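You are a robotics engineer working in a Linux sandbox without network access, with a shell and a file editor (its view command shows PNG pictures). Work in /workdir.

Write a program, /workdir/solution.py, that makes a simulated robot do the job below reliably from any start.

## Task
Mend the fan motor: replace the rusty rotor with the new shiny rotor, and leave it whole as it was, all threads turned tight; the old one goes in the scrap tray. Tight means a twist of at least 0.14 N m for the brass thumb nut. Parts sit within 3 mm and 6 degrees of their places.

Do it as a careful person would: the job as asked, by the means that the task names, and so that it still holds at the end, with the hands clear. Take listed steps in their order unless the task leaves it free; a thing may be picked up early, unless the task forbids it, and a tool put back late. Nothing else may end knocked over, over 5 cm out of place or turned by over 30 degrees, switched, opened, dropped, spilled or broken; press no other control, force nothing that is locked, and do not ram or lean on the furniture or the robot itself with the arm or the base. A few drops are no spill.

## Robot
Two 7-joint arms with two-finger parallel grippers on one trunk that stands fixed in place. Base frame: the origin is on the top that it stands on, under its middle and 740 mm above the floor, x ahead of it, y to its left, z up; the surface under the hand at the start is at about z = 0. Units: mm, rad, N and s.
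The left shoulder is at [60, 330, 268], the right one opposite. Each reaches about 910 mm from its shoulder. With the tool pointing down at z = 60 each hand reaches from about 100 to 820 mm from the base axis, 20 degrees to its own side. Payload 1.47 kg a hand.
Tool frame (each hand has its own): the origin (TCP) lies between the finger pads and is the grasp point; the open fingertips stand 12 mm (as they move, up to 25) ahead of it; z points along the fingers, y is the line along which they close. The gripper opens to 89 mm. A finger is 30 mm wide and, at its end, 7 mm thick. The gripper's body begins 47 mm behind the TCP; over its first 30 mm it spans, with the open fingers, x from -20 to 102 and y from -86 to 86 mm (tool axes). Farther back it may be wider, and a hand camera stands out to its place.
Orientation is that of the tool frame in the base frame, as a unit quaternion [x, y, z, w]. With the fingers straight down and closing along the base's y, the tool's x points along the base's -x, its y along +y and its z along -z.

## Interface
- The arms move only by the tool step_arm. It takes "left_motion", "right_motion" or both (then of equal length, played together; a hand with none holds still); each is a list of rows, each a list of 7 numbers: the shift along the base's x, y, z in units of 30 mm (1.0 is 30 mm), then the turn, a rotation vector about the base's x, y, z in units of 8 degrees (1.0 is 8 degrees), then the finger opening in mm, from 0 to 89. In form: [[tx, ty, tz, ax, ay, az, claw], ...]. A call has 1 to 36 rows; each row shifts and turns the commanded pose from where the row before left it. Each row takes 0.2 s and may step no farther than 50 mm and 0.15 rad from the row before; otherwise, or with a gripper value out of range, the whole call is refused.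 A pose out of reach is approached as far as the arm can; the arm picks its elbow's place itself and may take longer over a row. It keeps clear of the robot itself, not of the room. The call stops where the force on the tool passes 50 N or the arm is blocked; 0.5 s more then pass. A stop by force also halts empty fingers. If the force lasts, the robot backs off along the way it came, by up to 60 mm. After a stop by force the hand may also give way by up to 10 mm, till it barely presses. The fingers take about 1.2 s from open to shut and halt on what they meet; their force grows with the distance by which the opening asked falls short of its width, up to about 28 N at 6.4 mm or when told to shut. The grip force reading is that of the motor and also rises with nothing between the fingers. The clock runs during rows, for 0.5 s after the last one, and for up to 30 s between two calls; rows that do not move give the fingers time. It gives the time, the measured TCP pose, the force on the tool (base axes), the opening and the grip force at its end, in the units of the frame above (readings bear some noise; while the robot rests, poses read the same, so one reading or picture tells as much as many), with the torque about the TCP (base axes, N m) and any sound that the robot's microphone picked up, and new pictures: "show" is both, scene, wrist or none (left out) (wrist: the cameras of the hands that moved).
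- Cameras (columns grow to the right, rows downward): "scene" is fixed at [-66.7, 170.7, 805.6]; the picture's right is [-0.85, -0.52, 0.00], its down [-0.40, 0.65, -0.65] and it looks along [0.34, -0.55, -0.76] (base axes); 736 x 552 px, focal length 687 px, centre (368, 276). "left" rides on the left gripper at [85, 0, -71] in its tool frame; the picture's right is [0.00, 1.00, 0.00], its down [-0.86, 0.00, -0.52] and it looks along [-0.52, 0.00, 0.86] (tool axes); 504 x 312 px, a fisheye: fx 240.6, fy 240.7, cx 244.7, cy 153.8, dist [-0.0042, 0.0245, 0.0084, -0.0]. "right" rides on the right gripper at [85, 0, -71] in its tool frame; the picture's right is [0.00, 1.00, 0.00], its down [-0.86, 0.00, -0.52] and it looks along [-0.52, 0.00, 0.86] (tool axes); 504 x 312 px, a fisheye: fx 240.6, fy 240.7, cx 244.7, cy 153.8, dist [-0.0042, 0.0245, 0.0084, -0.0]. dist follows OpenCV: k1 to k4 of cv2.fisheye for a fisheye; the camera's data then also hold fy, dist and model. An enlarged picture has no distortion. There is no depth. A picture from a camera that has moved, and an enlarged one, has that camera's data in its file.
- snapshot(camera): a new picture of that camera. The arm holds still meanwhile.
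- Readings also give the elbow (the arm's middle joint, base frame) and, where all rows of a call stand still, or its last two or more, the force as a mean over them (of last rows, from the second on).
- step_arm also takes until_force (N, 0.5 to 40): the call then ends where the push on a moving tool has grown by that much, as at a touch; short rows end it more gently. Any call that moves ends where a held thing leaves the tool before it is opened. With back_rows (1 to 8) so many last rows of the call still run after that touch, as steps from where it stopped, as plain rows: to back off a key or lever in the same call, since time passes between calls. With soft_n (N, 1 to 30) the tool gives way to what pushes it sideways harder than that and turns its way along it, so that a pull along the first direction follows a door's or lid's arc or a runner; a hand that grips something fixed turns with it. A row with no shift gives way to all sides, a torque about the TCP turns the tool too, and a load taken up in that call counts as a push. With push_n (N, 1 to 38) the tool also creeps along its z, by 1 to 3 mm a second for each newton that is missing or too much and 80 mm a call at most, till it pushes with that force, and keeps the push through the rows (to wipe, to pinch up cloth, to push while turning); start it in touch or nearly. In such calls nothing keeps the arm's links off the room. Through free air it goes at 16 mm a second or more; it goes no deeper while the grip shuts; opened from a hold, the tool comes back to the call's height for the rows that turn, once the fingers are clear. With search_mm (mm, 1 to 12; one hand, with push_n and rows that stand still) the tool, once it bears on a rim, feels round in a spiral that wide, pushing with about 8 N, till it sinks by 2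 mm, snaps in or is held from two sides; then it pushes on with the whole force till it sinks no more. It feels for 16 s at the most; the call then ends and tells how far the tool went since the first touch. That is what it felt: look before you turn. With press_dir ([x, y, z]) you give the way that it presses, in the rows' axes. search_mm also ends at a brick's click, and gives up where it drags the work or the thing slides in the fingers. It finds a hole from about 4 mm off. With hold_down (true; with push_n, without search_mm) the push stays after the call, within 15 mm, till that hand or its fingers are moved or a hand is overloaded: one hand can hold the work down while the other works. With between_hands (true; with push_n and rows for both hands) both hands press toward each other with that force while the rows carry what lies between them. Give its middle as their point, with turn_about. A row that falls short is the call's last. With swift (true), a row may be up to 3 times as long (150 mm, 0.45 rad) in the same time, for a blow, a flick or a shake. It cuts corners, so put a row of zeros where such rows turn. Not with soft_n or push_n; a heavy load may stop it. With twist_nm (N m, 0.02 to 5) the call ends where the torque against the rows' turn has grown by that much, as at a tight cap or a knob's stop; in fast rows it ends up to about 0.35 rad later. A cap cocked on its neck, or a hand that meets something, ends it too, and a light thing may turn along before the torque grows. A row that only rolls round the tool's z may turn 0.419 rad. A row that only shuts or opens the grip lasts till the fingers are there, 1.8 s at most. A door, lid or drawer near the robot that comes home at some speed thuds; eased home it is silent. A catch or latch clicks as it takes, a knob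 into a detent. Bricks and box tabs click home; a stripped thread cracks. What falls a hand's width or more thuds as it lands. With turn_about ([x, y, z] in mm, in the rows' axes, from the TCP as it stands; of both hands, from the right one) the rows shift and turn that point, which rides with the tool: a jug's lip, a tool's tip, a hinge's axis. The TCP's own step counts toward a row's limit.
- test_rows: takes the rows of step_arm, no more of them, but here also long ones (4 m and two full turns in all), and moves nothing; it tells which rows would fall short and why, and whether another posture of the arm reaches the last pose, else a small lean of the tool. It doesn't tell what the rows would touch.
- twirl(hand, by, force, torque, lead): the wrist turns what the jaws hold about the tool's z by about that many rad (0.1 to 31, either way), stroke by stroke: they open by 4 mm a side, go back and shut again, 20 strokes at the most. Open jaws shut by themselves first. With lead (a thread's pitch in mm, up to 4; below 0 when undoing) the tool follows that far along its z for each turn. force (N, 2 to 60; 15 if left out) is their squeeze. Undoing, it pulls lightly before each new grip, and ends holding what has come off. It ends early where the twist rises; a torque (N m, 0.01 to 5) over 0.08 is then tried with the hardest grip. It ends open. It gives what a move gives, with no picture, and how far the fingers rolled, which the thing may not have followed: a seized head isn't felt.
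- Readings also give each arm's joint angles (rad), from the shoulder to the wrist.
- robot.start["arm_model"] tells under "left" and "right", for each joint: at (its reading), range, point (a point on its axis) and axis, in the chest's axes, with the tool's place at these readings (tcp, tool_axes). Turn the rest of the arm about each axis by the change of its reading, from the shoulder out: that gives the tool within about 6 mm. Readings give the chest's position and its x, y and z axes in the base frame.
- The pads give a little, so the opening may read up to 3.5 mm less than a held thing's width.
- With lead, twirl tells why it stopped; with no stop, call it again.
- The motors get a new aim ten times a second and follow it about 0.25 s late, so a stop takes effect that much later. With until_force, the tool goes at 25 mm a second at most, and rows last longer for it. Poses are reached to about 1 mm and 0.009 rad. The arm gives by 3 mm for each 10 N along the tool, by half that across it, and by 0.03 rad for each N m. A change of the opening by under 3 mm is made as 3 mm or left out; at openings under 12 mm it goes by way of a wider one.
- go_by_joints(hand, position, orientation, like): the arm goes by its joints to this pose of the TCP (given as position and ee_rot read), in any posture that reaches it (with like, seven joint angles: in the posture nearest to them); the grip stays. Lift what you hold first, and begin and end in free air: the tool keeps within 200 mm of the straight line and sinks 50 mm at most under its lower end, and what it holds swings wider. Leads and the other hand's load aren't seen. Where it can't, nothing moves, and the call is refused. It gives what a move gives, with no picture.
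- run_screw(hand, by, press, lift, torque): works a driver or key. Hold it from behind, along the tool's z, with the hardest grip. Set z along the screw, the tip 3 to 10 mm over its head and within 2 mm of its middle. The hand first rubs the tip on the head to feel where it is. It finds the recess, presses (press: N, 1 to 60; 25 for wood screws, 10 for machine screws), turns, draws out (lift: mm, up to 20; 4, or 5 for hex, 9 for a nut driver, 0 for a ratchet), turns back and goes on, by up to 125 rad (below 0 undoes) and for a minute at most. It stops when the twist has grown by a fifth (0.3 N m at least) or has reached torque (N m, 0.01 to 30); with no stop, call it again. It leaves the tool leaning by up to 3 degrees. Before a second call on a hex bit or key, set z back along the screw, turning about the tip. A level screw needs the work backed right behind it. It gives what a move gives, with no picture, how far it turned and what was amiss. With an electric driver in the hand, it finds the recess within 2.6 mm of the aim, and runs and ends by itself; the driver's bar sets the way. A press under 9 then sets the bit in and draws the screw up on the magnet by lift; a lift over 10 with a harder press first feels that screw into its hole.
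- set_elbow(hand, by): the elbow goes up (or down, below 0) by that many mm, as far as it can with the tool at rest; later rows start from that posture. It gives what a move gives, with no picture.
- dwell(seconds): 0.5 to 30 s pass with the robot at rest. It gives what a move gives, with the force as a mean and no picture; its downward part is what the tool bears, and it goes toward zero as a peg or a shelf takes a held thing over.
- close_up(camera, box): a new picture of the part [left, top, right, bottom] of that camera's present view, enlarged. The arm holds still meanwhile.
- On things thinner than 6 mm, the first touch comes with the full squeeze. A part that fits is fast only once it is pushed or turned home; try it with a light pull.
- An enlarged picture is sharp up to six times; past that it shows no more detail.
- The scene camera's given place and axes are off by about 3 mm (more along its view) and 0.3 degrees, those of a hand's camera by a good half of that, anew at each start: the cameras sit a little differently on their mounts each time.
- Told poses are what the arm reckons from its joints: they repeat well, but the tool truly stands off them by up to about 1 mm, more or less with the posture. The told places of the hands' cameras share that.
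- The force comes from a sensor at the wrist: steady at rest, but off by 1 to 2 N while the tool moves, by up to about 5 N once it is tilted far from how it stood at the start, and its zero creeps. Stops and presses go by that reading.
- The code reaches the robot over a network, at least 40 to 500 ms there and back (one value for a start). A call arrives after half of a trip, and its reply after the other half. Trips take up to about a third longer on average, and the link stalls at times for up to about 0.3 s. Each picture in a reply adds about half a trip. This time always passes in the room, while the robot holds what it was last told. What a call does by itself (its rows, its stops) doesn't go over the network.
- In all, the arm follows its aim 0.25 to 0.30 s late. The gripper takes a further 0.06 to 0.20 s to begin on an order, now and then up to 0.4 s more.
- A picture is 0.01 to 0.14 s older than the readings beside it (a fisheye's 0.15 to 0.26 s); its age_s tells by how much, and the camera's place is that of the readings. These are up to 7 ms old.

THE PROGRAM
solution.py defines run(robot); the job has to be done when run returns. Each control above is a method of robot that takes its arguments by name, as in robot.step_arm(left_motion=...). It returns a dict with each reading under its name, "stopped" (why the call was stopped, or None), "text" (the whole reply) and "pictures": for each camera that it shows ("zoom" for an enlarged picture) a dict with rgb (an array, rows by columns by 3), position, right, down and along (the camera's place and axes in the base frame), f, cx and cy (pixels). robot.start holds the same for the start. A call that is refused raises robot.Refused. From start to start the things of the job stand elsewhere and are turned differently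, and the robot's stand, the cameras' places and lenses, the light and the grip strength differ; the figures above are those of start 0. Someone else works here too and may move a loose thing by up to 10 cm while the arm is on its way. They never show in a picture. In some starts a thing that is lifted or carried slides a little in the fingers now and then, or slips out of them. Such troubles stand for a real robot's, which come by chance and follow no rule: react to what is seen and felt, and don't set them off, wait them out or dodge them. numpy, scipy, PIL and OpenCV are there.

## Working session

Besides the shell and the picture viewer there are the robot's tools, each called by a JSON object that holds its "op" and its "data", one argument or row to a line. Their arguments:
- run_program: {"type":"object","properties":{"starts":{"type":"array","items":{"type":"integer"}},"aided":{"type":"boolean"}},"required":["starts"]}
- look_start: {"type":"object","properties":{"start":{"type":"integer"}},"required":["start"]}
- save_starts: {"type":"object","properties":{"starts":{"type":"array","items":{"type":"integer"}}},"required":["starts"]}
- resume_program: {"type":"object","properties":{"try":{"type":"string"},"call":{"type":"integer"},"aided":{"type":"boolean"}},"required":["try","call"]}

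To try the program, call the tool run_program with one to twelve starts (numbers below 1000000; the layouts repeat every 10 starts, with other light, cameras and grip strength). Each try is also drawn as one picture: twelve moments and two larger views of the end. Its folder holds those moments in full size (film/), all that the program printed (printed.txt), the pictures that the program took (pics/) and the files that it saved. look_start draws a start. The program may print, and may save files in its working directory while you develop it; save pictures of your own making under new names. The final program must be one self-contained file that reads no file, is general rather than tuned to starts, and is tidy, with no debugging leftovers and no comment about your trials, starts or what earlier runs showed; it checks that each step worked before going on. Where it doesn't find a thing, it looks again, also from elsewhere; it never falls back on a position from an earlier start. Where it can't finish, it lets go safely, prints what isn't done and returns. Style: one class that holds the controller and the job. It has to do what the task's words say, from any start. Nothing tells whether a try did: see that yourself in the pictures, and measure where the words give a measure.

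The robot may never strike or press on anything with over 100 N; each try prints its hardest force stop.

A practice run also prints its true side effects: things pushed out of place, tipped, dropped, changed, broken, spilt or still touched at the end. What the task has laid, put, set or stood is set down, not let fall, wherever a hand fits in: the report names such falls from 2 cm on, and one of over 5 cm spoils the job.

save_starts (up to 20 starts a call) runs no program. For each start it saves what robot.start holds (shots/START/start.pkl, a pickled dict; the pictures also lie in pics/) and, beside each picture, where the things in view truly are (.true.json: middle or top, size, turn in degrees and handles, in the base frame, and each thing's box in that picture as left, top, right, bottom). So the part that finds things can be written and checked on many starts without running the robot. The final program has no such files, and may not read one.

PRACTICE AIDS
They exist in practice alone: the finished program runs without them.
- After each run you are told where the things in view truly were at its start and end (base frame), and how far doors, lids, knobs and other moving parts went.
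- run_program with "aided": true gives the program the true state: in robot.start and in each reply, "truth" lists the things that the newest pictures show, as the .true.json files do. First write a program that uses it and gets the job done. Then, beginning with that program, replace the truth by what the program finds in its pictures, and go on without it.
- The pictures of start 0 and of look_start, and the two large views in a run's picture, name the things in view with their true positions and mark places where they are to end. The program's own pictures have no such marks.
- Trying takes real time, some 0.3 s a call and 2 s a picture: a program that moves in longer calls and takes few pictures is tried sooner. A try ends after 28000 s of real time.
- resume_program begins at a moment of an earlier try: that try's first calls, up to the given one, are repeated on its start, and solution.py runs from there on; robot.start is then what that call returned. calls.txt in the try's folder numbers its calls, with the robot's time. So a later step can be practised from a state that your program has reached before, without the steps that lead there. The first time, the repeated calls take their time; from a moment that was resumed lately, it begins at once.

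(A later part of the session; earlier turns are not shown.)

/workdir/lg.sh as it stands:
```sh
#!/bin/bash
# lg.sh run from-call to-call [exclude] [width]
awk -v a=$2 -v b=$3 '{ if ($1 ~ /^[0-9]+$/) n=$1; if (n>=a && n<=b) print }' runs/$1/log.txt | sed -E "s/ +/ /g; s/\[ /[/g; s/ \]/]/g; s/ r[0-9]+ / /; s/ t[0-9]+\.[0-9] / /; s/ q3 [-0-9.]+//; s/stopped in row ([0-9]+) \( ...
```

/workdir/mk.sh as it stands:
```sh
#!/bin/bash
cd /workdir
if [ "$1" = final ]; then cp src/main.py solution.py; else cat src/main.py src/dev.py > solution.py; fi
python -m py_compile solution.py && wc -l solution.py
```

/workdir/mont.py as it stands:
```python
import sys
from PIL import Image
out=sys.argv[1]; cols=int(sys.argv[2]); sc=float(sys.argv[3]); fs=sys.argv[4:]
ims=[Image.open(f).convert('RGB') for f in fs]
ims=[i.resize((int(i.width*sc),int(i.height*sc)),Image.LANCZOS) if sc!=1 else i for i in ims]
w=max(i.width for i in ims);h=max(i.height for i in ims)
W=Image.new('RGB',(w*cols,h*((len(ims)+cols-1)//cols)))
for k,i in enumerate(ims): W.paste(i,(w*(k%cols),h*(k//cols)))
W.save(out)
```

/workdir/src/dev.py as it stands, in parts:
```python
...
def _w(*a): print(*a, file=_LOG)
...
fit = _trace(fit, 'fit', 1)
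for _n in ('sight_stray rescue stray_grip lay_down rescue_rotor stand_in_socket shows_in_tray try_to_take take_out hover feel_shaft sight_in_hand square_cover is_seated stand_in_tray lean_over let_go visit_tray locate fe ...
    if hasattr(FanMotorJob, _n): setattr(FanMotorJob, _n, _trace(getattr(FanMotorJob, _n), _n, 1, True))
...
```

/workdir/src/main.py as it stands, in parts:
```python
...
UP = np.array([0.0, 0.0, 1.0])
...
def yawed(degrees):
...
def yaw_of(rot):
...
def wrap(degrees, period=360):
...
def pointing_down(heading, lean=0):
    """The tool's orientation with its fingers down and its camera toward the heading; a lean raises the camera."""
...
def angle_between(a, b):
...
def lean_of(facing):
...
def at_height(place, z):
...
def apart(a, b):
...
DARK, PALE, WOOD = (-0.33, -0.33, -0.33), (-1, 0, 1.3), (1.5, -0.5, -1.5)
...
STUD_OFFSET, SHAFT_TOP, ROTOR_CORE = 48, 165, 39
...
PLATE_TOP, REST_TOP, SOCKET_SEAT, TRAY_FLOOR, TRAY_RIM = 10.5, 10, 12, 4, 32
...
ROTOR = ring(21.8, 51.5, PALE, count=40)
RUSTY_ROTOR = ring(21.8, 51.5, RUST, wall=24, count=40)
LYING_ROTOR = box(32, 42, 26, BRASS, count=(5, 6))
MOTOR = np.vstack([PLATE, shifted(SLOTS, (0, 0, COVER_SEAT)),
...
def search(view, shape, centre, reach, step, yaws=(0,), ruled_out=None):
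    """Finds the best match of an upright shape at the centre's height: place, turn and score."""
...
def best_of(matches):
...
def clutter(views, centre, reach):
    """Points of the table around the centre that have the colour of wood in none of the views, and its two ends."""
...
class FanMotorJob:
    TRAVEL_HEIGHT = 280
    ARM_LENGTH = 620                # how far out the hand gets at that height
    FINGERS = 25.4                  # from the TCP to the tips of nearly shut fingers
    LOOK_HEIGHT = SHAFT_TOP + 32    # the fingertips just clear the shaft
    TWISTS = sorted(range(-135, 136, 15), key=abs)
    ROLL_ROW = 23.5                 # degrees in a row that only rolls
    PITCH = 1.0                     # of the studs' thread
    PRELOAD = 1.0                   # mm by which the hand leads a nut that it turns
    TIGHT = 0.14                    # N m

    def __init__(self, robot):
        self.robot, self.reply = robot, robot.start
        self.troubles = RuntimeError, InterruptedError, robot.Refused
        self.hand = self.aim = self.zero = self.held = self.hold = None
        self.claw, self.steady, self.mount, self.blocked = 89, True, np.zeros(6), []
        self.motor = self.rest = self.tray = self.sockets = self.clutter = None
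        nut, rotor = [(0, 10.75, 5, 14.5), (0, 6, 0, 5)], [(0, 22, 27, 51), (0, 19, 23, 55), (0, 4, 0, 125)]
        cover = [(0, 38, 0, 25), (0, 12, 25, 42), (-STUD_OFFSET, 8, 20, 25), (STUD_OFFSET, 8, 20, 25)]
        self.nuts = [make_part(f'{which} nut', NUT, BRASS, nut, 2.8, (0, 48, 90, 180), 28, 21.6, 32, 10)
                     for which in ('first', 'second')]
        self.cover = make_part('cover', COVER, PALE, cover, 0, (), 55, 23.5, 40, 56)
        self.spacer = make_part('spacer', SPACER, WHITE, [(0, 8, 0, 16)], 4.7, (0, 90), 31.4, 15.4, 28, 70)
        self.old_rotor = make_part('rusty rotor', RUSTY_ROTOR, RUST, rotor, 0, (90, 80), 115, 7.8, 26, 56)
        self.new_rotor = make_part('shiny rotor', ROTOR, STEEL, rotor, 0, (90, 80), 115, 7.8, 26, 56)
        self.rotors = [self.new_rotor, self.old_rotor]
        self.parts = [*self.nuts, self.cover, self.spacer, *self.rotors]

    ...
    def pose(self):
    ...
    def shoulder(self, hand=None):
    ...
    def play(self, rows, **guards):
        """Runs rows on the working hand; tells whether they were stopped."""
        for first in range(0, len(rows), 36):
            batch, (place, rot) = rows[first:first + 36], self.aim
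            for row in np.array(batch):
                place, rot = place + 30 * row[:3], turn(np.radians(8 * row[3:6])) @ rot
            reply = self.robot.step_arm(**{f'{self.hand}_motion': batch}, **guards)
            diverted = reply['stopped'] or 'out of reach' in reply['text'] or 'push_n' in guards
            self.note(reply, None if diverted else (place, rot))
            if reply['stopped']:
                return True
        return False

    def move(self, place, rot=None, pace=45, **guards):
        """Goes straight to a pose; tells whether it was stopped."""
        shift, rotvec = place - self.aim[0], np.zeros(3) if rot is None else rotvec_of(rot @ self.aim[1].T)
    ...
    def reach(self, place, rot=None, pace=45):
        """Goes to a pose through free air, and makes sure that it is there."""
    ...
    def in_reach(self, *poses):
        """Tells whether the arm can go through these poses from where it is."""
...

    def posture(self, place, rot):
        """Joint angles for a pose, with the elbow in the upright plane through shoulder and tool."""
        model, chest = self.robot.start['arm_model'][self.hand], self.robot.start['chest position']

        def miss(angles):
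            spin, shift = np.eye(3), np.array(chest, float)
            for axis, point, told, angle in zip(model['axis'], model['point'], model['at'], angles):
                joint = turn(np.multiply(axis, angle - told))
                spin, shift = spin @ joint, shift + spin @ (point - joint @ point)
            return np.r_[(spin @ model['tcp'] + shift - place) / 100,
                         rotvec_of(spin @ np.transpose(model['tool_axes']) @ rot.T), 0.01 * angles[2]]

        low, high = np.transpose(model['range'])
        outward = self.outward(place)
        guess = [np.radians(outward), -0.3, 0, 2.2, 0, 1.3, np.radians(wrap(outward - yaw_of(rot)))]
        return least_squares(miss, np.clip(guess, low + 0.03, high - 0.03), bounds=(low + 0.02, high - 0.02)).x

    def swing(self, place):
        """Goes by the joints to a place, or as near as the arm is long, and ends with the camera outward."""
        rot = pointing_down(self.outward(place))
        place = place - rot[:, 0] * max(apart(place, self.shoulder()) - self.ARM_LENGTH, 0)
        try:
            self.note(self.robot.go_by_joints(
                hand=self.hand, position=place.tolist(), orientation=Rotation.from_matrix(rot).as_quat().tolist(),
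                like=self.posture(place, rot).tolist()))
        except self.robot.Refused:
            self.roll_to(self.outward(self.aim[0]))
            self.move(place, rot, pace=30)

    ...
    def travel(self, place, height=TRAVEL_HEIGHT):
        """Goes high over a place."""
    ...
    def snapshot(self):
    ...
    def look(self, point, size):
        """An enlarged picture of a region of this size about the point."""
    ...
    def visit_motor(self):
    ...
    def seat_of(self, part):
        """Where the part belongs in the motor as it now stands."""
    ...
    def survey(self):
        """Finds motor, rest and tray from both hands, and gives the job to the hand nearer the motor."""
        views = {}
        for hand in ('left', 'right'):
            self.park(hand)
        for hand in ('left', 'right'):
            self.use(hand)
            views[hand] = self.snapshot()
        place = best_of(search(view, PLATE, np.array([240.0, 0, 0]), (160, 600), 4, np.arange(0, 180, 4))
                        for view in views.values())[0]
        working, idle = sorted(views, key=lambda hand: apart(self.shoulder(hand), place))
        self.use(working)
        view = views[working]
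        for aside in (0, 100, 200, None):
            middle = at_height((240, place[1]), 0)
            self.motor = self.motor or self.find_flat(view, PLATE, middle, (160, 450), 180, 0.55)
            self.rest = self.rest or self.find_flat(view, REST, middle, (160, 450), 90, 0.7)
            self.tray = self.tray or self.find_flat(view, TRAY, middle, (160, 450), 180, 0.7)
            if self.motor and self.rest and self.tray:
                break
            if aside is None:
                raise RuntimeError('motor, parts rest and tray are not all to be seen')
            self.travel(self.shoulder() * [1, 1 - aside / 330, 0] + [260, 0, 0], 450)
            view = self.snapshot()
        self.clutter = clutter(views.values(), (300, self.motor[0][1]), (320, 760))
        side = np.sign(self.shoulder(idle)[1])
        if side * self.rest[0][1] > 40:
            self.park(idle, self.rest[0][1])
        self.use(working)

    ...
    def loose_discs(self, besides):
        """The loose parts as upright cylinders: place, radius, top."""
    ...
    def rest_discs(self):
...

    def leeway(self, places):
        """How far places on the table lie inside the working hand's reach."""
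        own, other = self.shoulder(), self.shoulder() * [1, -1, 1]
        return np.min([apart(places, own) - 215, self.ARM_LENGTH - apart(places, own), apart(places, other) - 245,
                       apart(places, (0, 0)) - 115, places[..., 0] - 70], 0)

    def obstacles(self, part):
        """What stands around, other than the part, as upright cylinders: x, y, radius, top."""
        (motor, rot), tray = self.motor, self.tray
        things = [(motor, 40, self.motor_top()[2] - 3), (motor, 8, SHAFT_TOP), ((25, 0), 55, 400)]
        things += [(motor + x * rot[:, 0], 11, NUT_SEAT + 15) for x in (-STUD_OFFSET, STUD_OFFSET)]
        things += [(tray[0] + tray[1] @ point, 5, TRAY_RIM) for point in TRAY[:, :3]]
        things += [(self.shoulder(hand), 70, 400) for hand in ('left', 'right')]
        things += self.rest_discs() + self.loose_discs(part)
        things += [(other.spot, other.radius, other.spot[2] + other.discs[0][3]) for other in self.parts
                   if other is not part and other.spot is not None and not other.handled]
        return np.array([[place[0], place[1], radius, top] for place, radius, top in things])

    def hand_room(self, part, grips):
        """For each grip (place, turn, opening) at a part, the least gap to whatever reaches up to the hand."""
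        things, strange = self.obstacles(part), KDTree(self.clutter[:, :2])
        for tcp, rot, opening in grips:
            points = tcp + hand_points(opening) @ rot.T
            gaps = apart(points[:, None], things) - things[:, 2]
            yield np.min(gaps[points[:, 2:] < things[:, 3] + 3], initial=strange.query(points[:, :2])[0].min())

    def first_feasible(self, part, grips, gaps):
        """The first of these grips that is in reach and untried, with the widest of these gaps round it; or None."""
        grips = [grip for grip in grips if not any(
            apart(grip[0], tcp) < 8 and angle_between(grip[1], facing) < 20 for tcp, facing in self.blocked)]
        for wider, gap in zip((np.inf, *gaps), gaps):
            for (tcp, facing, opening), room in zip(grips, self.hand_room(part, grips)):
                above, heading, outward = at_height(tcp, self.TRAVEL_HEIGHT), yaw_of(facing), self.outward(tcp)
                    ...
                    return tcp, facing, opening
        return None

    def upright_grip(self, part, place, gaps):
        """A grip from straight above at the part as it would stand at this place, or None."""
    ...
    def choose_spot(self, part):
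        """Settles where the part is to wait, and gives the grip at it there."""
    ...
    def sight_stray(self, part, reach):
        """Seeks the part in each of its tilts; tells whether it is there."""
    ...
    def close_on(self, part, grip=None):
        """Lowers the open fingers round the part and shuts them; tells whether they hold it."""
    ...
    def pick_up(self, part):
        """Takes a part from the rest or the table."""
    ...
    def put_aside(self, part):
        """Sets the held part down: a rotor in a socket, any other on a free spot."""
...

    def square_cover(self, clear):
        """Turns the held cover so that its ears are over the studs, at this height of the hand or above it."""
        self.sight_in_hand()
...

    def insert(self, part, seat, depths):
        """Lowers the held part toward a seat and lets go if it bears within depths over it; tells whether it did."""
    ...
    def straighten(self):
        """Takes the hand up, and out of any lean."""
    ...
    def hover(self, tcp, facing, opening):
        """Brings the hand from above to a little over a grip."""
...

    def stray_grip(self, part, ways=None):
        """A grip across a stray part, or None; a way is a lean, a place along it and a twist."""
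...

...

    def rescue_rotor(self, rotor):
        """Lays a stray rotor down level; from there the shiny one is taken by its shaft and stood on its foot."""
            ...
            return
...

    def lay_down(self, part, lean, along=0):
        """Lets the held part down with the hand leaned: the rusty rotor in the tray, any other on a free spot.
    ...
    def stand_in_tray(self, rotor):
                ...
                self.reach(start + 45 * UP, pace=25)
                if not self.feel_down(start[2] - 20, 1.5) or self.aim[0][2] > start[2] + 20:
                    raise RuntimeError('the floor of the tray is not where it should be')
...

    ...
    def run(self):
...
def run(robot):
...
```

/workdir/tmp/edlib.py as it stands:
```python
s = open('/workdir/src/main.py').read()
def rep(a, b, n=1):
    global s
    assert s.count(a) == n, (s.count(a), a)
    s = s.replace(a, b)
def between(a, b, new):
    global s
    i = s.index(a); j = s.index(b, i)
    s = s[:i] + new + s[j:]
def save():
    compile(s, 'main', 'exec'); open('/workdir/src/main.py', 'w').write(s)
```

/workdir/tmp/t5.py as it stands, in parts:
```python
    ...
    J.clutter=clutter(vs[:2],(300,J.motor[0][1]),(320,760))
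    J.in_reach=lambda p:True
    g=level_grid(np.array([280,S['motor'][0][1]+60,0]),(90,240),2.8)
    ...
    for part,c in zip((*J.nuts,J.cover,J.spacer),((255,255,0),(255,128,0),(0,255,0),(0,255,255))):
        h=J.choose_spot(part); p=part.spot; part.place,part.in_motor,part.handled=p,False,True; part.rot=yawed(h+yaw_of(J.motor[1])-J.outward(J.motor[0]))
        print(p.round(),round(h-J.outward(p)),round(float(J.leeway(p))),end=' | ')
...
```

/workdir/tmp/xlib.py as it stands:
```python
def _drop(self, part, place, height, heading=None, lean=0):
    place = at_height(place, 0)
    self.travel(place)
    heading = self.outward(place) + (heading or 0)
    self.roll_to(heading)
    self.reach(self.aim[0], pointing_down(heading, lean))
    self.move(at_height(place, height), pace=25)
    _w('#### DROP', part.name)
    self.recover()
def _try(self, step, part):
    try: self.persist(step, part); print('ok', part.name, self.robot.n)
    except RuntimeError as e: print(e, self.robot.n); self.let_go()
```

```bash
cd /workdir/tmp && cat > e72.py <<'E'
from edlib import *
rep('''LYING_ROTOR = box''', '''WALL_SEAM = np.array([[x, 0, 0, 0, 1, 0, *DARK] for x in range(-240, 241, 20)])
LYING_ROTOR = box''')
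rep('''self.motor = self.rest = self.tray = self.sockets = self.clutter = None''',
    '''self.motor = self.rest = self.tray = self.wall = self.sockets = self.clutter = None''')
rep('''        """Goes by the joints to a place, or as near as the arm is long, and ends with the camera outward."""
        rot = pointing_down''', '''        """Goes by the joints to a place, or as near as arm and wall allow, and ends with the camera outward."""
        if self.wall:
            place = place + self.wall[1][:, 1] * max(self.HAND_RADIUS - self.off_wall(place), 0)
        rot = pointing_down''')
rep('''    FINGERS = 25.4 ''', '''    HAND_RADIUS = 130               # with the camera and a margin
    FINGERS = 25.4 ''')
rep('''        """Finds motor, rest and tray from both hands,''', '''        """Finds motor, rest, tray and wall from both hands,''')
rep('''        side = np.sign(self.shoulder(idle)[1])
''', '''        beyond = at_height((300, self.tray[0][1] - 400), 0)
        self.wall = search(views['right'], WALL_SEAM, beyond, (0, 250), 4, np.arange(-12, 12, 0.5))[:2]
        side = np.sign(self.shoulder(idle)[1])
''')
rep('''    def leeway(self, places):''', '''    def off_wall(self, places):
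        return (places - self.wall[0]) @ self.wall[1][:, 1]

    def leeway(self, places):''')
rep('''apart(places, (0, 0)) - 115, places[..., 0] - 70], 0)''', '''apart(places, (0, 0)) - 115, places[..., 0] - 70, self.off_wall(places) - self.HAND_RADIUS], 0)''')
rep('''        things += self.rest_discs() + self.loose_discs(part)
''', '''        things += [(self.wall[0] - 5000 * self.wall[1][:, 1], 5030, 900), *self.rest_discs(), *self.loose_discs(part)]
''')
between('''            for (tcp, facing, opening), room in zip(grips, self.hand_room(part, grips)):''', '''        return None

    def upright_grip''', '''            for grip, room in zip(grips, self.hand_room(part, grips)):
                if gap < room <= wider and self.can_get_to(*grip[:2]):
                    return grip
''')
rep('''    def posture(self, place, rot):''', '''    def can_get_to(self, tcp, facing):
        """Tells whether the arm can swing over a pose, turn to it and come down to it."""
        ends = [(self.outward(place), apart(place, self.shoulder())) for place in (self.aim[0], tcp)]
        arc = [(self.shoulder() + yawed(outward) @ [radius, 0, self.TRAVEL_HEIGHT], pointing_down(outward))
               for outward, radius in np.linspace(*ends, 4)]
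        turns = [(arc[-1][0], rot) for rot in (pointing_down(yaw_of(facing)), facing)]
        return abs(wrap(yaw_of(facing) - self.outward(tcp))) < 150 and self.in_reach(*arc, *turns, (tcp, facing))

    def posture(self, place, rot):''')
between('''    def stray_grip(self, part, ways=None):''', '''    def rescue_rotor(self''', '''    def stray_grip(self, part, ways=None, within=180):
        """A grip across a stray part within this angle of the hand's turn, or None.

        A way is a lean, a place along the part and a twist.
        """
        twists = (0, 180) if part.tilt % 180 else self.TWISTS
        depth, grips = min(part.radius - 2, 12), []
        for lean, along, twist in ways or product((0, -25), (0, 50) if part in self.rotors else (0,), twists):
            facing, x = pointing_down(yaw_of(part.rot) + twist, lean), 4 if lean else -7
            ahead = self.FINGERS + (depth + (15 - x) * facing[2, 0]) / facing[2, 2]
            if angle_between(facing, self.aim[1]) <= within:
                grips.append((part.place + part.radius * UP + along * part.rot[:, 0] - facing @ (x, 0, ahead), facing,
                              part.opening if along else max(part.opening, 2.7 * part.radius)))
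        return self.first_feasible(part, grips, (6, 0, -8, -22))

    def rescue(self, part):
        """Brings a stray nut or spacer a step nearer to standing upright in the open."""
        for _ in range(3):
            if not (grip := self.stray_grip(part)):
                break
            self.hover(*grip)
            if not self.sight_stray(part, 8):
                break
            if not part.tilt and part.place[2] in (0, REST_TOP) and self.upright_grip(part, part.place, (-3,)):
                part.stray = False
                break
            if (grip := self.stray_grip(part, within=23)) and self.close_on(part, grip):
                top_rises = part is self.spacer or part.tilt == 180 or grip[1][:, 0] @ part.rot[:, 0] > 0
                self.lay_down(part, min(lean_of(grip[1]) + part.tilt * top_rises, 66))
                break
            self.straighten()
        self.straighten()

''')
rep('''            yield np.min(gaps[points[:, 2:] < things[:, 3] + 3], initial=strange.query(points[:, :2])[0].min())''',
    '''            off_clutter = strange.query(points[:, :2])[0]
            yield np.min(gaps[points[:, 2:] < things[:, 3] + 3],
                         initial=off_clutter.min() - 20 * np.mean(off_clutter < 5))''')
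rep('''    def square_cover(self, clear):''', '''    def allow_for_slide(self):
        """Measures how far down between the fingers the held rotor now hangs."""
        here, facing = self.pose()
        foot = here + facing @ self.hold[0]
        view = self.look(foot + ROTOR_CORE * UP, 90)
        place, _, score = best_of(search(view, ROTOR, foot - slide * UP, 2.4, 0.8) for slide in range(0, 36, 2))
        if score > 0.6 and foot[2] - place[2] > 5:
            self.hold[0][2] += foot[2] - place[2]

    def square_cover(self, clear):''')
rep('''            return False
        heading = yaw_of(self.seat_of''', '''            return False
        if part is self.new_rotor:
            self.allow_for_slide()
        heading = yaw_of(self.seat_of''')
rep('''self.aim[0][2] > start[2] + 20:''', '''self.aim[0][2] > start[2] + 36:''')
save()
E
python e72.py && cd .. && awk 'length>120' src/main.py; sed -i 's/make_room upright_grip survey/allow_for_slide make_room upright_grip survey/' src/dev.py
cat tmp/xlib.py > tmp/x6.py; cat >> tmp/x6.py <<'E'
def _run(self):
    self.wall = np.array([300., self.tray[0][1] - 340, 0]), np.eye(3)
    r = self.new_rotor
    for slide in (0, 12, 30, 22):
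        r.grip = 115 + slide; self.pick_up(r); r.grip = 115; self.hold[0][2] -= slide
        _w('#### SLIDE', slide)
        keep = self.hold[0].copy()
        self.allow_for_slide(); _w('#### low', self.hold[0]); self.hold[0][:] = keep
        self.visit_motor(); self.allow_for_slide(); _w('#### motor', self.hold[0]); self.hold[0][:] = keep
        if slide == 22: _w('#### insert', self.insert(r, self.seat_of(r)[0], (-2, 8))); break
        try: self.put_aside(r)
        except RuntimeError as e: print(e); return
        _w('#### rest', self.hold[0])
FanMotorJob.run = _run
E
python mkres.py 034_start97 | tr ' ' '\n' | grep put_on | head -1; python mkres.py 034_start99 | tr ' ' '\n' | grep put_on | head -1;  python mkres.py 031_start87 | tr ' ' '\n' | grep put_on | head -1; python mkres.py 031_start81 | tr ' ' '\n' | grep put_on | head -1
```

```text
327:put_on(shiny
197:put_on(shiny
166:put_on(shiny
168:put_on(shiny
```

```bash
cd /workdir && python mkres.py tmp/x6.py 031_start87:166 034_start99:197; grep -n "^197 \|^200 " runs/034_start99/calls.txt | cut -c1-100; ./lg.sh 034_start99 195 198 '^$' 120
```

```text
031_start87 (166, 'put_on', 'shiny rotor') call 166 325.3
034_start99 (197, 'put_on', 'shiny rotor') call 197 416.6
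197:197 416.6 s close_up
200:200 422.1 s dwell
 196 close_up [159, 0, 332, 173]
 -> fit arr28 [168.46 -185. 0.] yaw90.1 => ([168.46 -185.28 0.] yaw90.1 [-0.67 1.93 4.87 0. -0. 0.] 1.00)
 197 close_up [172, 5, 318, 151]
 -> search arr22 [168.46 -185.28 0.] 80 => ([168.46 -195.28 0.] yaw90.0 0.63)
 -> shows_in_tray => True
== put_on shiny rotor
== pick_up shiny rotor
== locate shiny rotor
 198 go_b [221.9 31.8 279.6] yaw-61.3/tilt0.2 F [-0.4 0.2 -0.3] T [-0.02 -0.08 0.01] op 25.2 0.1 
```

{"op": "resume_program", "data": {
  "try": "031_start87",
  "call": 166,
  "aided": true
}}

```text
start 87: the program ran to its end; ended at 471 s after 120 calls; force stops 0; side effects: none; picture: runs/035_start87/film.png
truly, at the start (base frame, mm): fan motor body middle [205.0, -322.0, 63.0], turned -78.0 degrees; shiny rotor middle [229.0, -110.0, 75.0], turned -87.0 degrees; motor end cover middle [205.0, -322.0, 111.0], turned -78.0 degrees; brass thumb nut middle [194.0, -275.0, 122.0], turned -78.0 degrees; brass thumb nut middle [215.0, -368.0, 122.0], turned -78.0 degrees; rusty rotor middle [205.0, -322.0, 103.0], turned -78.0 degrees; scrap tray top [202.0, -551.0, 4.0], turned -66.0 degrees; blue work t-shirt middle [473.0, 119.0, 43.0], its own corners (two of the hem, then the upper outer ends) [[592.0, 53.0, 2.0], [479.0, 121.0, 1.0], [501.0, 250.0, 1.0], [484.0, 7.0, 1.0]], the middle of its top edge [355.0, 150.0, 4.0], 14% lying open; fan motor leaflet middle [470.0, -298.0, 133.0], turned -73.0 degrees; motor parts rest middle [171.0, -57.0, 15.0], turned -87.0 degrees; scrap tray middle [202.0, -551.0, 16.0], turned -66.0 degrees
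truly, at the end (base frame, mm): fan motor body middle [204.0, -322.0, 63.0], turned -78.0 degrees; shiny rotor middle [204.0, -322.0, 103.0], turned 159.0 degrees; nylon spacer middle [180.0, -31.0, 18.0], turned 60.0 degrees; motor end cover middle [330.0, -470.0, 21.0], turned 122.0 degrees; brass thumb nut middle [299.0, 30.0, 8.0], turned 14.0 degrees; brass thumb nut middle [270.0, 79.0, 8.0], turned -25.0 degrees; rusty rotor middle [207.0, -563.0, 26.0], turned -156.0 degrees; scrap tray top [202.0, -551.0, 4.0], turned -66.0 degrees; fan motor leaflet middle [470.0, -298.0, 133.0], turned -73.0 degrees; scrap tray middle [202.0, -551.0, 16.0], turned -66.0 degrees; motor parts rest middle [171.0, -58.0, 15.0], turned -87.0 degrees; blue work t-shirt middle [473.0, 119.0, 43.0], its own corners (two of the hem, then the upper outer ends) [[592.0, 53.0, 2.0], [479.0, 121.0, 1.0], [501.0, 250.0, 1.0], [484.0, 7.0, 1.0]], the middle of its top edge [355.0, 150.0, 4.0], 14% lying open
calls 286 t 471.0 real 260
```

```bash
cd /workdir && grep -E "####|-> best|spiral|search_mm|-> insert" runs/035_start87/log.txt | cut -c1-110; python - <<'E'
import glob,subprocess
L=open('runs/035_start87/log.txt').read().split('\n')
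z=sorted(glob.glob('runs/035_start87/pics/*_zoom.png')); cs=[i for i,l in enumerate(L) if 'close_up' in l]
z=z[-len(cs):]
sel=[f for f,i in zip(z,cs) if any('allow_for' in x for x in L[i-3:i])]
print(len(sel)); subprocess.run(['python','mont.py','tmp/a.png','6','0.5']+sel)
E
```

```text
#### SLIDE 0
      -> best ([ 229.21 -107.59   37.8 ] yaw0.0/tilt0.0 0.76) 
#### low [  0.38  -0.   114.2 ]
      -> best ([ 205.68 -323.68  166.1 ] yaw0.0/tilt0.0 0.48) 
#### motor [  0.38  -0.   114.2 ]
      -> best ([170.85 -56.47 165.3 ] yaw0.0/tilt0.0 0.77) 
      -> insert => True
#### rest [  0.38  -0.   114.2 ]
#### SLIDE 12
      -> best ([ 230.08 -108.35   39.4 ] yaw0.0/tilt0.0 0.90) 
#### low [  0.19  -0.   124.6 ]
      -> best ([ 204.56 -323.6   153.4 ] yaw0.0/tilt0.0 0.61) 
#### motor [  0.19  -0.   126.6 ]
      -> best ([171.58 -55.95 155.7 ] yaw0.0/tilt0.0 0.90) 
      -> insert => True
#### rest [  0.19  -0.   124.6 ]
#### SLIDE 30
      -> best ([ 229.08 -108.48   39.3 ] yaw0.0/tilt0.0 0.91) 
#### low [  0.95  -0.   142.6 ]
      -> best ([ 205.75 -323.38  135.2 ] yaw0.0/tilt0.0 0.66) 
#### motor [  0.95  -0.   144.6 ]
      -> best ([171.9  -55.44 137.5 ] yaw0.0/tilt0.0 0.91) 
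      -> insert => True
#### rest [  0.95  -0.   142.6 ]
#### SLIDE 22
      -> best ([ 229.29 -108.89   38.8 ] yaw0.0/tilt0.0 0.92) 
#### low [ -0.4  -0.  135.1]
      -> best ([ 205.04 -322.74  142.8 ] yaw0.0/tilt0.0 0.62) 
#### motor [ -0.4  -0.  137.1]
      -> best ([ 205.04 -322.74  142.8 ] yaw0.0/tilt0.0 0.64) 
      -> insert => True
#### insert True
12
```

View /workdir/tmp/a.png

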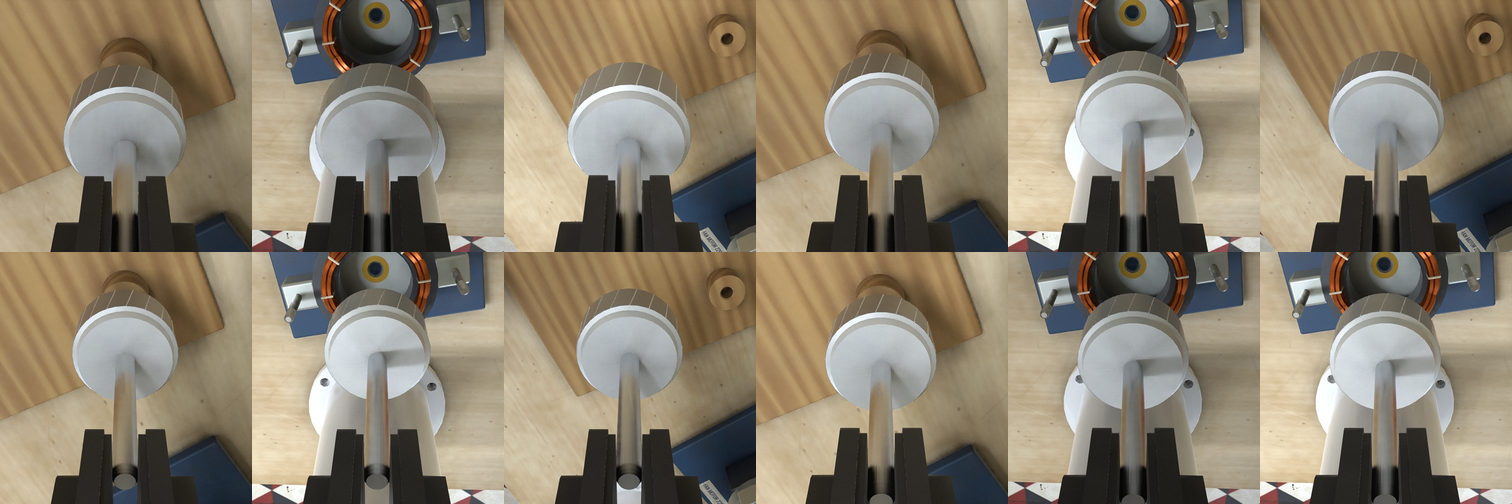

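```bash
cd /workdir/tmp && cat > e73.py <<'E'
from edlib import *
rep('''        if score > 0.6 and foot[2] - place[2] > 5:
            self.hold[0][2] += foot[2] - place[2]
''', '''        if score > 0.45:
            self.hold[0][2] += max(foot[2] - place[2] - 4, 0)
''')
save()
E
python e73.py && cd .. && ./lg.sh 034_start97 446 492 'test|close_up|-> fit|== sight|== hover|== stray_grip|== locate|== visit' 130 | sed -E 's/ F \[[^]]*\] T \[[^]]*\]//' | head -90; grep -h REFUSED runs/034_start9[49]/log.txt | cut -c1-200 | sort | uniq -c
```

```text
 446 step2 [269.2 80.1 28.5] yaw107.7/tilt0.3 op 21.6 28.1 
 T nut (300,11,8,-32,0) (269,80,8,-22,0)
 -> close_on => True
 447 step1 [269.6 80.3 53.5] yaw107.7/tilt0.3 op 21.6 27.4 uf9 
 T nut (300,11,8,-32,0) (270,80,32,-22,0)
 448 step7 [269.8 79.7 279.1] yaw107.6/tilt0.3 op 0.0 21.5 heard: thud | stopped in row 7 (
 T nut (300,11,8,-32,0) (269,76,8,-30,0)
== recover
 449 step2 [269.9 80.2 279.5] yaw107.6/tilt0.3 op 32.1 0.0 
 450 step1 [269.8 80.2 279.5] yaw107.6/tilt0.3 op 32.1 0.1 
== screw_on second nut
== put_on second nut
== pick_up second nut
 451 go_b [269.5 79.6 280.4] yaw62.9/tilt0.2 op 32.1 0.1 
 -> search arr42 [269.8 79.7 0.] 12 => ([268.2 75.7 0.] yaw-98.4 0.99)
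 -> sight => True
 -> locate => True
== try_to_take second nut
== rescue second nut
 -> stray_grip => ([269.19 68.94 27.4] yaw-83.4 32)
 455 go_b [268.9 68.9 279.8] yaw62.4/tilt0.2 op 32.1 0.1 
 456 step7 [269. 68.7 279.5] yaw-83.7/tilt0.2 op 32.1 0.0 
 457 step1 [269. 68.9 279.5] yaw-83.5/tilt0.2 op 32.1 0.2 
 458 step5 [269.4 68.8 72.5] yaw-83.5/tilt0.2 op 32.1 0.0 uf8 
 -> best ([267.77 76.52 0.] yaw0.0 0.85 0 62.82) {0: 0.85, 48: 0.64, 180: 0.55, 90: 0.55}
 -> sight_stray => True
 -> stray_grip => ([269.25 83.36 27.4] yaw77.8 32)
 462 step6 [269. 68.1 279.7] yaw-83.5/tilt0.2 op 32.1 0.1 
 463 step1 [269.2 68.5 279.6] yaw-83.5/tilt0.2 op 32.1 0.1 
 464 go_b [268. 76. 279.8] yaw62.8/tilt0.2 op 32.1 0.0 
 -> search arr42 [267.77 76.52 0.] 12 => ([267.77 74.92 0.] yaw62.8 0.98)
 -> sight => True
 -> locate => True
== try_to_take second nut
== upright_grip second nut [268.52 75.56 0.] list8
 -> upright_grip => ([268.52 75.56 28.] yaw107.8 32)
 468 step2 [267.8 76.2 279.8] yaw108.2/tilt0.2 op 32.1 0.1 
 469 step2 [268.6 76.4 197.9] yaw107.9/tilt0.2 op 32.1 0.0 
 470 step4 [268.2 75.8 54.5] yaw107.9/tilt0.3 op 32.1 0.0 uf5 
 -> search arr42 [268.52 75.56 0.] 5 => ([268.52 75.56 0.] yaw62.8 1.00)
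 -> sight => True
== close_on second nut
 473 step1 [268.9 77. 54.6] yaw107.9/tilt0.2 op 32.1 0.1 
 474 step1 [268.5 77.3 27.9] yaw107.9/tilt0.2 op 32.1 0.1 uf4 
 475 step2 [267.7 76.4 27.8] yaw107.9/tilt0.2 op 21.6 27.8 
 T nut (300,11,8,-32,0) (268,76,8,-29,0)
 -> close_on => True
 476 step1 [268.5 76.6 53.4] yaw107.9/tilt0.2 op 21.6 27.7 uf9 
 T nut (300,11,8,-32,0) (269,76,33,-29,0)
 477 step7 [268. 76.2 280.4] yaw107.8/tilt0.2 op 21.6 27.4 
 T nut (300,11,8,-32,0) (268,76,260,-29,0)
 478 go_b [204.2 -322.5 279.6] yaw3.2/tilt0.2 op 21.3 27.8 
 T nut (300,11,8,-32,0) (202,-322,260,-133,1)
 T nut (300,11,8,-32,0) (202,-322,259,-133,1)
== insert second nut [215.09 -369.18 115.] (2.50 6.20)
 -> search arr42 [203.79 -322.68 251.6] 6 => ([201.39 -322.68 251.6] yaw-41.9 0.93)
 -> sight => True
 -> sight_in_hand => 2.74
 -> insert => False
 482 go_b [204.2 -322.6 279.4] yaw3.2/tilt0.2 op 21.3 27.6 
== insert second nut [215.2 -369.18 115.] (2.50 6.20)
 -> search arr42 [203.79 -322.68 251.6] 6 => ([201.39 -322.68 251.6] yaw-41.9 0.97)
 -> sight => True
 -> sight_in_hand => 2.03
 -> insert => False
== put_aside second nut
 486 go_b [170.9 -56.9 279.4] yaw67.7/tilt0.2 op 21.3 28.5 
 T nut (300,11,8,-32,0) (170,-59,260,-68,1)
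== choose_spot second nut
== upright_grip second nut [270. 80. 0.] (14 12)
 -> upright_grip => ([270. 80. 28.] yaw107.9 32)
 -> choose_spot => ([270. 80. 28.] yaw107.9 32)
 490 go_b [270.2 79.8 279.9] yaw62.7/tilt0.2 op 21.3 28.3 
 T nut (300,11,8,-32,0) (269,77,260,-73,1)
 491 step2 [270.6 80. 279.5] yaw108.0/tilt0.3 op 21.3 27.9 
 T nut (300,11,8,-32,0) (272,77,260,-28,1)
 492 step6 [269.9 79.6 72.8] yaw108.3/tilt0.4 op 21.3 28.6 
 T nut (300,11,8,-32,0) (271,77,53,-28,1)
      6       REFUSED go_by_joints it found no way there; nothing moved
```

```bash
cd /workdir && for r in 034_start94 034_start99 031_start84 031_start89; do echo $r; grep -B2 -A2 REFUSED runs/$r/log.txt | grep -v "^ *T " | sed -E 's/ +/ /g; s/ F \[.*//' | cut -c1-100; done | head -70; ./lg.sh 034_start94 240 256 'test|close_up|-> fit|== sight|== hover|== stray_grip|== locate|== visit' 130
```

```text
034_start94
 147 step2 t340.2 r913 [220. 93.6 279.7] yaw-55.8/tilt0.2
 REFUSED go_by_joints it found no way there; nothing moved
 148 step8 t344.0 r922 [ 197.2 -144.5 279.5] yaw-73.7/tilt0.4
--
 -> search arr28 [ 196.97 -144.96 0. ] 150 => ([ 184.97 -172.96 0. ] yaw88.0/tilt0.0 0.90)
 -> fit arr28 [ 184.97 -172.96 0. ] yaw88.0/tilt0.0 => ([ 186.99 -169.86 0. ] yaw86.4/tilt0.0 [0.19 
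 REFUSED go_by_joints it found no way there; nothing moved
 152 step1 t348.4 r935 [ 186.7 -169.2 279.7] yaw-75.5/tilt0.3
--
== visit_tray
 163 step3 t370.8 r985 [ 188.1 -123.6 279.8] yaw-92.7/tilt10.3
 REFUSED go_by_joints it found no way there; nothing moved
 164 step1 t372.6 r988 [ 187.9 -124.2 280.7] yaw-74.3/tilt10.3
 165 step2 t373.9 r991 [ 186.1 -169.5 280.8] yaw-75.7/tilt0.1
034_start99
== calibrate
 8 go_b t16.4 r31 [293.3 185.1 229.5] yaw-31.9/tilt0.2
 REFUSED go_by_joints it found no way there; nothing moved
 9 step6 t19.1 r36 [227.1 39.5 230.4] yaw-60.0/tilt0.3
--
 180 step2 t387.3 r998 [227.4 43.2 280.8] yaw-59.7/tilt0.0
 REFUSED go_by_joints it found no way there; nothing moved
 181 step8 t390.4 r1006 [ 171. -189.4 280.3] yaw-77.8/tilt0.4
--
== visit_tray
 192 step3 t411.6 r1056 [ 168.4 -137.7 280.5] yaw-90.1/tilt10.2
 REFUSED go_by_joints it found no way there; nothing moved
 193 step1 t413.2 r1058 [ 167.9 -138.1 280. ] yaw-77.0/tilt10.2
 194 step2 t414.5 r1060 [ 169. -184.3 280.5] yaw-78.0/tilt0.0
031_start84
 146 step2 t289.1 r820 [218.9 94.3 280.1] yaw-56.1/tilt0.3
 REFUSED go_by_joints it found no way there; nothing moved
 147 step9 t291.8 r826 [ 195.2 -170.5 280.4] yaw-74.9/tilt0.3
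--
 -> search arr28 [ 194.33 -169.71 0. ] 150 => ([ 186.33 -173.71 0. ] yaw88.0/tilt0.0 0.87)
 -> fit arr28 [ 186.33 -173.71 0. ] yaw88.0/tilt0.0 => ([ 186.74 -169.81 0. ] yaw87.0/tilt0.0 [-0.85
 REFUSED go_by_joints it found no way there; nothing moved
 151 step1 t294.3 r834 [ 187.5 -170.3 280.4] yaw-75.8/tilt0.3
--
== visit_tray
 162 step3 t312.8 r874 [ 189.6 -123.2 279.8] yaw-92.7/tilt10.3
 REFUSED go_by_joints it found no way there; nothing moved
 163 step1 t313.9 r876 [ 189.3 -123.5 280.4] yaw-73.7/tilt10.2
 164 step2 t314.9 r877 [ 186.3 -169.3 279.8] yaw-75.5/tilt0.2
031_start89
 -> fit arr28 [ 172. -192. 0.] yaw92.0/tilt0.0 => ([ 169.72 -189.57 0. ] yaw90.5/tilt0.0 [0. 0. 0. 0
== calibrate
 REFUSED go_by_joints it found no way there; nothing moved
 8 step13 t16.6 r36 [225.9 40.6 229.5] yaw-60.0/tilt0.6
 10 close_up [142, 6, 346, 210]
--
 145 step2 t304.7 r822 [225.2 44.1 280.8] yaw-60.2/tilt0.5
 REFUSED go_by_joints it found no way there; nothing moved
 146 step8 t307.5 r827 [ 169. -188.1 279.7] yaw-78.2/tilt0.5
--
== visit_tray
 157 step3 t327.5 r870 [ 168.1 -138.2 279.6] yaw-89.5/tilt10.1
 REFUSED go_by_joints it found no way there; nothing moved
 158 step1 t328.8 r872 [ 168.1 -138.4 280. ] yaw-77.0/tilt10.2
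 159 step2 t330.1 r874 [ 169.1 -185.4 279.8] yaw-78.1/tilt0.1
 240 step2 [220.3 94. 215.] yaw-56.1 F [0.1 0.3 0.] T [-0.06 0. 0.] op 23.6 28.0 head pan, tilt: [0.103, 1.136]
 T cover (220,94,181,-78,0)
== square_cover 162.80
 -> search arr100 [220.25 94.08 160.2] 6 => ([220.25 93.28 160.2] yaw102.9 0.54)
 -> sight => True
 -> sight_in_hand => 0.12
 243 step1 [220.3 93.9 215.3] yaw-56.1 F [0.2 0.3 0.2] T [-0.07 0.02 0.] op 23.6 28.1 uf9 head pan, tilt: [0.103, 1.136]
 244 step1 [220.4 94. 215.] yaw-61.1 F [0.1 0.6 0.4] T [-0.11 0. -0.01] op 23.6 27.6 head pan, tilt: [0.103, 1.136]
 T cover (220,94,181,-83,0)
 245 step20 [221. 93.4 179.2] yaw-61.6/tilt0.1 F [0.5 1. 1.8] T [-0.01 -0.02 -0.04] op 23.6 27.5 uf4 head pan, tilt: [0.103, 1.136
 T shiny rotor (220,94,103,136,1)
 T cover (221,94,145,-80,1)
 246 step2 [219.6 95.6 177.3] yaw-63.3/tilt0.6 F [0.3 -0.9 1.5] T [-0.05 -0.07 -0.06] op 23.2 28.2 {'push_n': 4, 'search_mm': 3} t
 T shiny rotor (220,94,103,135,1)
 T cover (220,95,143,-81,4)
 247 step1 [219.7 95.6 177.3] yaw-63.3/tilt0.6 F [0.4 -1. -1.1] T [-0.07 -0.1 -0.04] op 23.2 27.9 head pan, tilt: [0.103, 1.136]
== square_cover 162.80
 T cover (220,95,144,-81,4)
 -> search arr100 [219.86 95.18 122.5] 6 => ([219.86 95.18 122.5] yaw97.7 0.53)
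 -> sight => True
 -> sight_in_hand => 0.58
 250 step1 [219.7 95.5 178.] yaw-63.2/tilt0.6 F [-0.2 0.1 0.1] T [-0.06 -0.07 -0.01] op 23.2 27.9 uf9 head pan, tilt: [0.103, 1.13
 251 step1 [219.7 95.4 177.9] yaw-65.2/tilt0.6 F [-0.3 -0.1 0.8] T [-0.03 0.04 0.02] op 23.2 28.1 head pan, tilt: [0.103, 1.136]
 T cover (220,95,144,-83,4)
 252 step10 [219.5 95.2 176.2] yaw-65.2/tilt0.6 F [-0.3 0.3 0.8] T [-0.02 -0.02 -0.01] op 23.2 27.6 uf4 head pan, tilt: [0.103, 1.
 T cover (220,95,142,-83,4)
 253 step2 [219.7 93.7 144.8] yaw-66.1/tilt0.4 F [0.2 -0.7 2.2] T [0. 0. -0.03] op 23.2 28.3 {'push_n': 4, 'search_mm': 4} the lef
 T shiny rotor (220,93,103,135,0)
 T cover (220,94,111,-83,0)
 254 step1 [219.5 93.8 145.5] yaw-66.1/tilt0.6 F [0.2 -0.6 0.1] T [-0.04 -0.01 -0.01] op 23.2 28.1 head pan, tilt: [0.103, 1.136]
 T cover (220,94,112,-83,0)
== square_cover 162.80
 -> search arr100 [219.5 93.34 90.7] 6 => ([221.1 93.34 90.7] yaw96.3 0.46)
 -> sight => True
 -> sight_in_hand => 0.31
```

```bash
cd /workdir && python - <<'E'
s=open('tmp/t5.py').read()
s=s.replace("J.in_reach=lambda p:True","J.in_reach=lambda *p:True; J.aim=(J.motor[0],np.eye(3)); J.wall=search(vs[1],WALL_SEAM,at_height((300,J.tray[0][1]-400),0),(0,250),4,np.arange(-12,12,0.5))[:2]; print(J.wall[0][1].round(),end=' ')")
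s=s.replace("h=J.choose_spot(part);","h=yaw_of(J.choose_spot(part)[1]);")
open('tmp/t5.py','w').write(s)
E
python tmp/t5.py
```

```text
-904.0 [270. 100.   0.] 45 66 | [ 350. -610.    0.] 0 161 | [190. -30.  10.] 0 77 | [ 160. -110.   10.] 0 27 | 0 0.8
-695.0 [ 380. -400.    0.] -60 113 | [ 380. -470.    0.] -30 87 | [  90. -560.    0.] 0 17 | [ 370. -340.    0.] -60 95 | 1 1.0
-921.0 [170.  50.  10.] 45 56 | [ 400. -580.    0.] -30 198 | [170. -70.  10.] 0 67 | [200.  20.  10.] 60 86 | 2 1.2
-740.0 [240. -20.   0.] 90 126 | [160.   0.   0.] -60 45 | [ 360. -460.    0.] 0 112 | [200.   0.   0.] -75 85 | 3 1.3
-552.0 [210. 670.   0.] 0 140 | [350. 650.   0.] 0 188 | [270. 580.   0.] 0 111 | [170. 620.   0.] 0 95 | 4 0.3
-893.0 [290.  70.   0.] -225 102 | [ 390. -560.    0.] -15 187 | [150. -70.  10.] 0 51 | [170.  40.  10.] -60 60 | 5 1.6
-902.0 [320.   0.   0.] 60 175 | [170.  30.  10.] 15 58 | [140. -80.  10.] -15 46 | [200. -10.  10.] 60 85 | 6 0.9
-919.0 [160.  30.  10.] -75 48 | [ 360. -620.    0.] 0 161 | [160. -70.  10.] 0 60 | [ 260. -660.    0.] 0 132 | 8 1.8
-585.0 [150. 610.   0.] 0 79 | [260. 630.   0.] 0 146 | [290. 520.   0.] 0 83 | [210. 590.   0.] 0 85 | 9 0.2
```

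View /workdir/tmp/m.png

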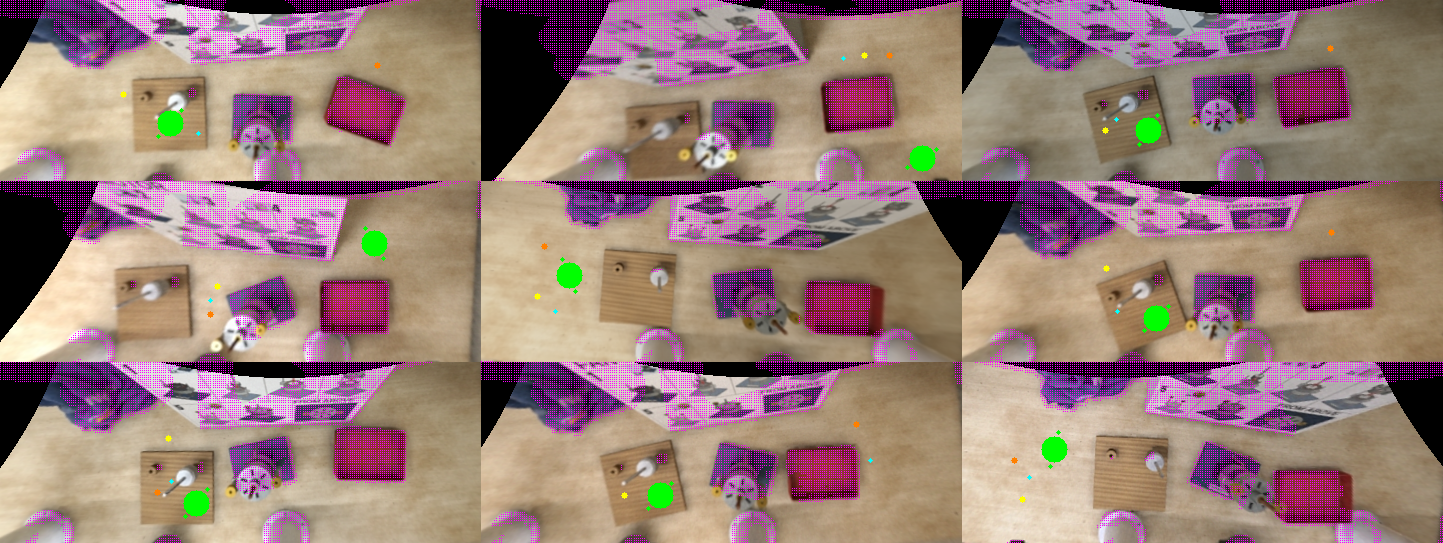

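```bash
cd /workdir/tmp && cat > e74.py <<'E'
from edlib import *
rep('''        self.clutter = clutter(views.values(), (300, self.motor[0][1]), (320, 760))
''', '''        self.travel(self.shoulder() + [420, 0, 0], 420)
        self.clutter = clutter([*views.values(), self.snapshot()], (320, self.motor[0][1]), (340, 760))
''')
between('''        """How far places on the table lie inside the working hand's reach."""''', '''    def obstacles(self''', '''        """How far places on the table lie inside the area where the hand works freely."""
        own, other = apart(places, self.shoulder()), apart(places, self.shoulder() * [1, -1, 1])
        return np.min([own - 215, self.ARM_LENGTH - own, other - 245, apart(places, (0, 0)) - 115,
                       places[..., 0] - 70, 500 - places[..., 0], self.off_wall(places) - self.HAND_RADIUS], 0)

''')
save()
E
python e74.py && cd .. && awk 'length>120' src/main.py; grep -n "def calibrate" -A8 src/main.py
```

```text
612:    def calibrate(self):
613-        """Measures the camera's mount and the motor together, from three headings."""
614-        for _ in range(3):
615-            place, rot = self.motor
616-            self.travel(place, 230)
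617-            views = []
618-            for twist in (0, -75, 75):
619-                self.roll_to(self.outward(place) + twist)
620-                views.append(self.look(at_height(place, 70), 210))
```

```bash
cd /workdir && cp src/main.py src/main_v8.py && ./mk.sh dev
```

```text
1438 solution.py
```

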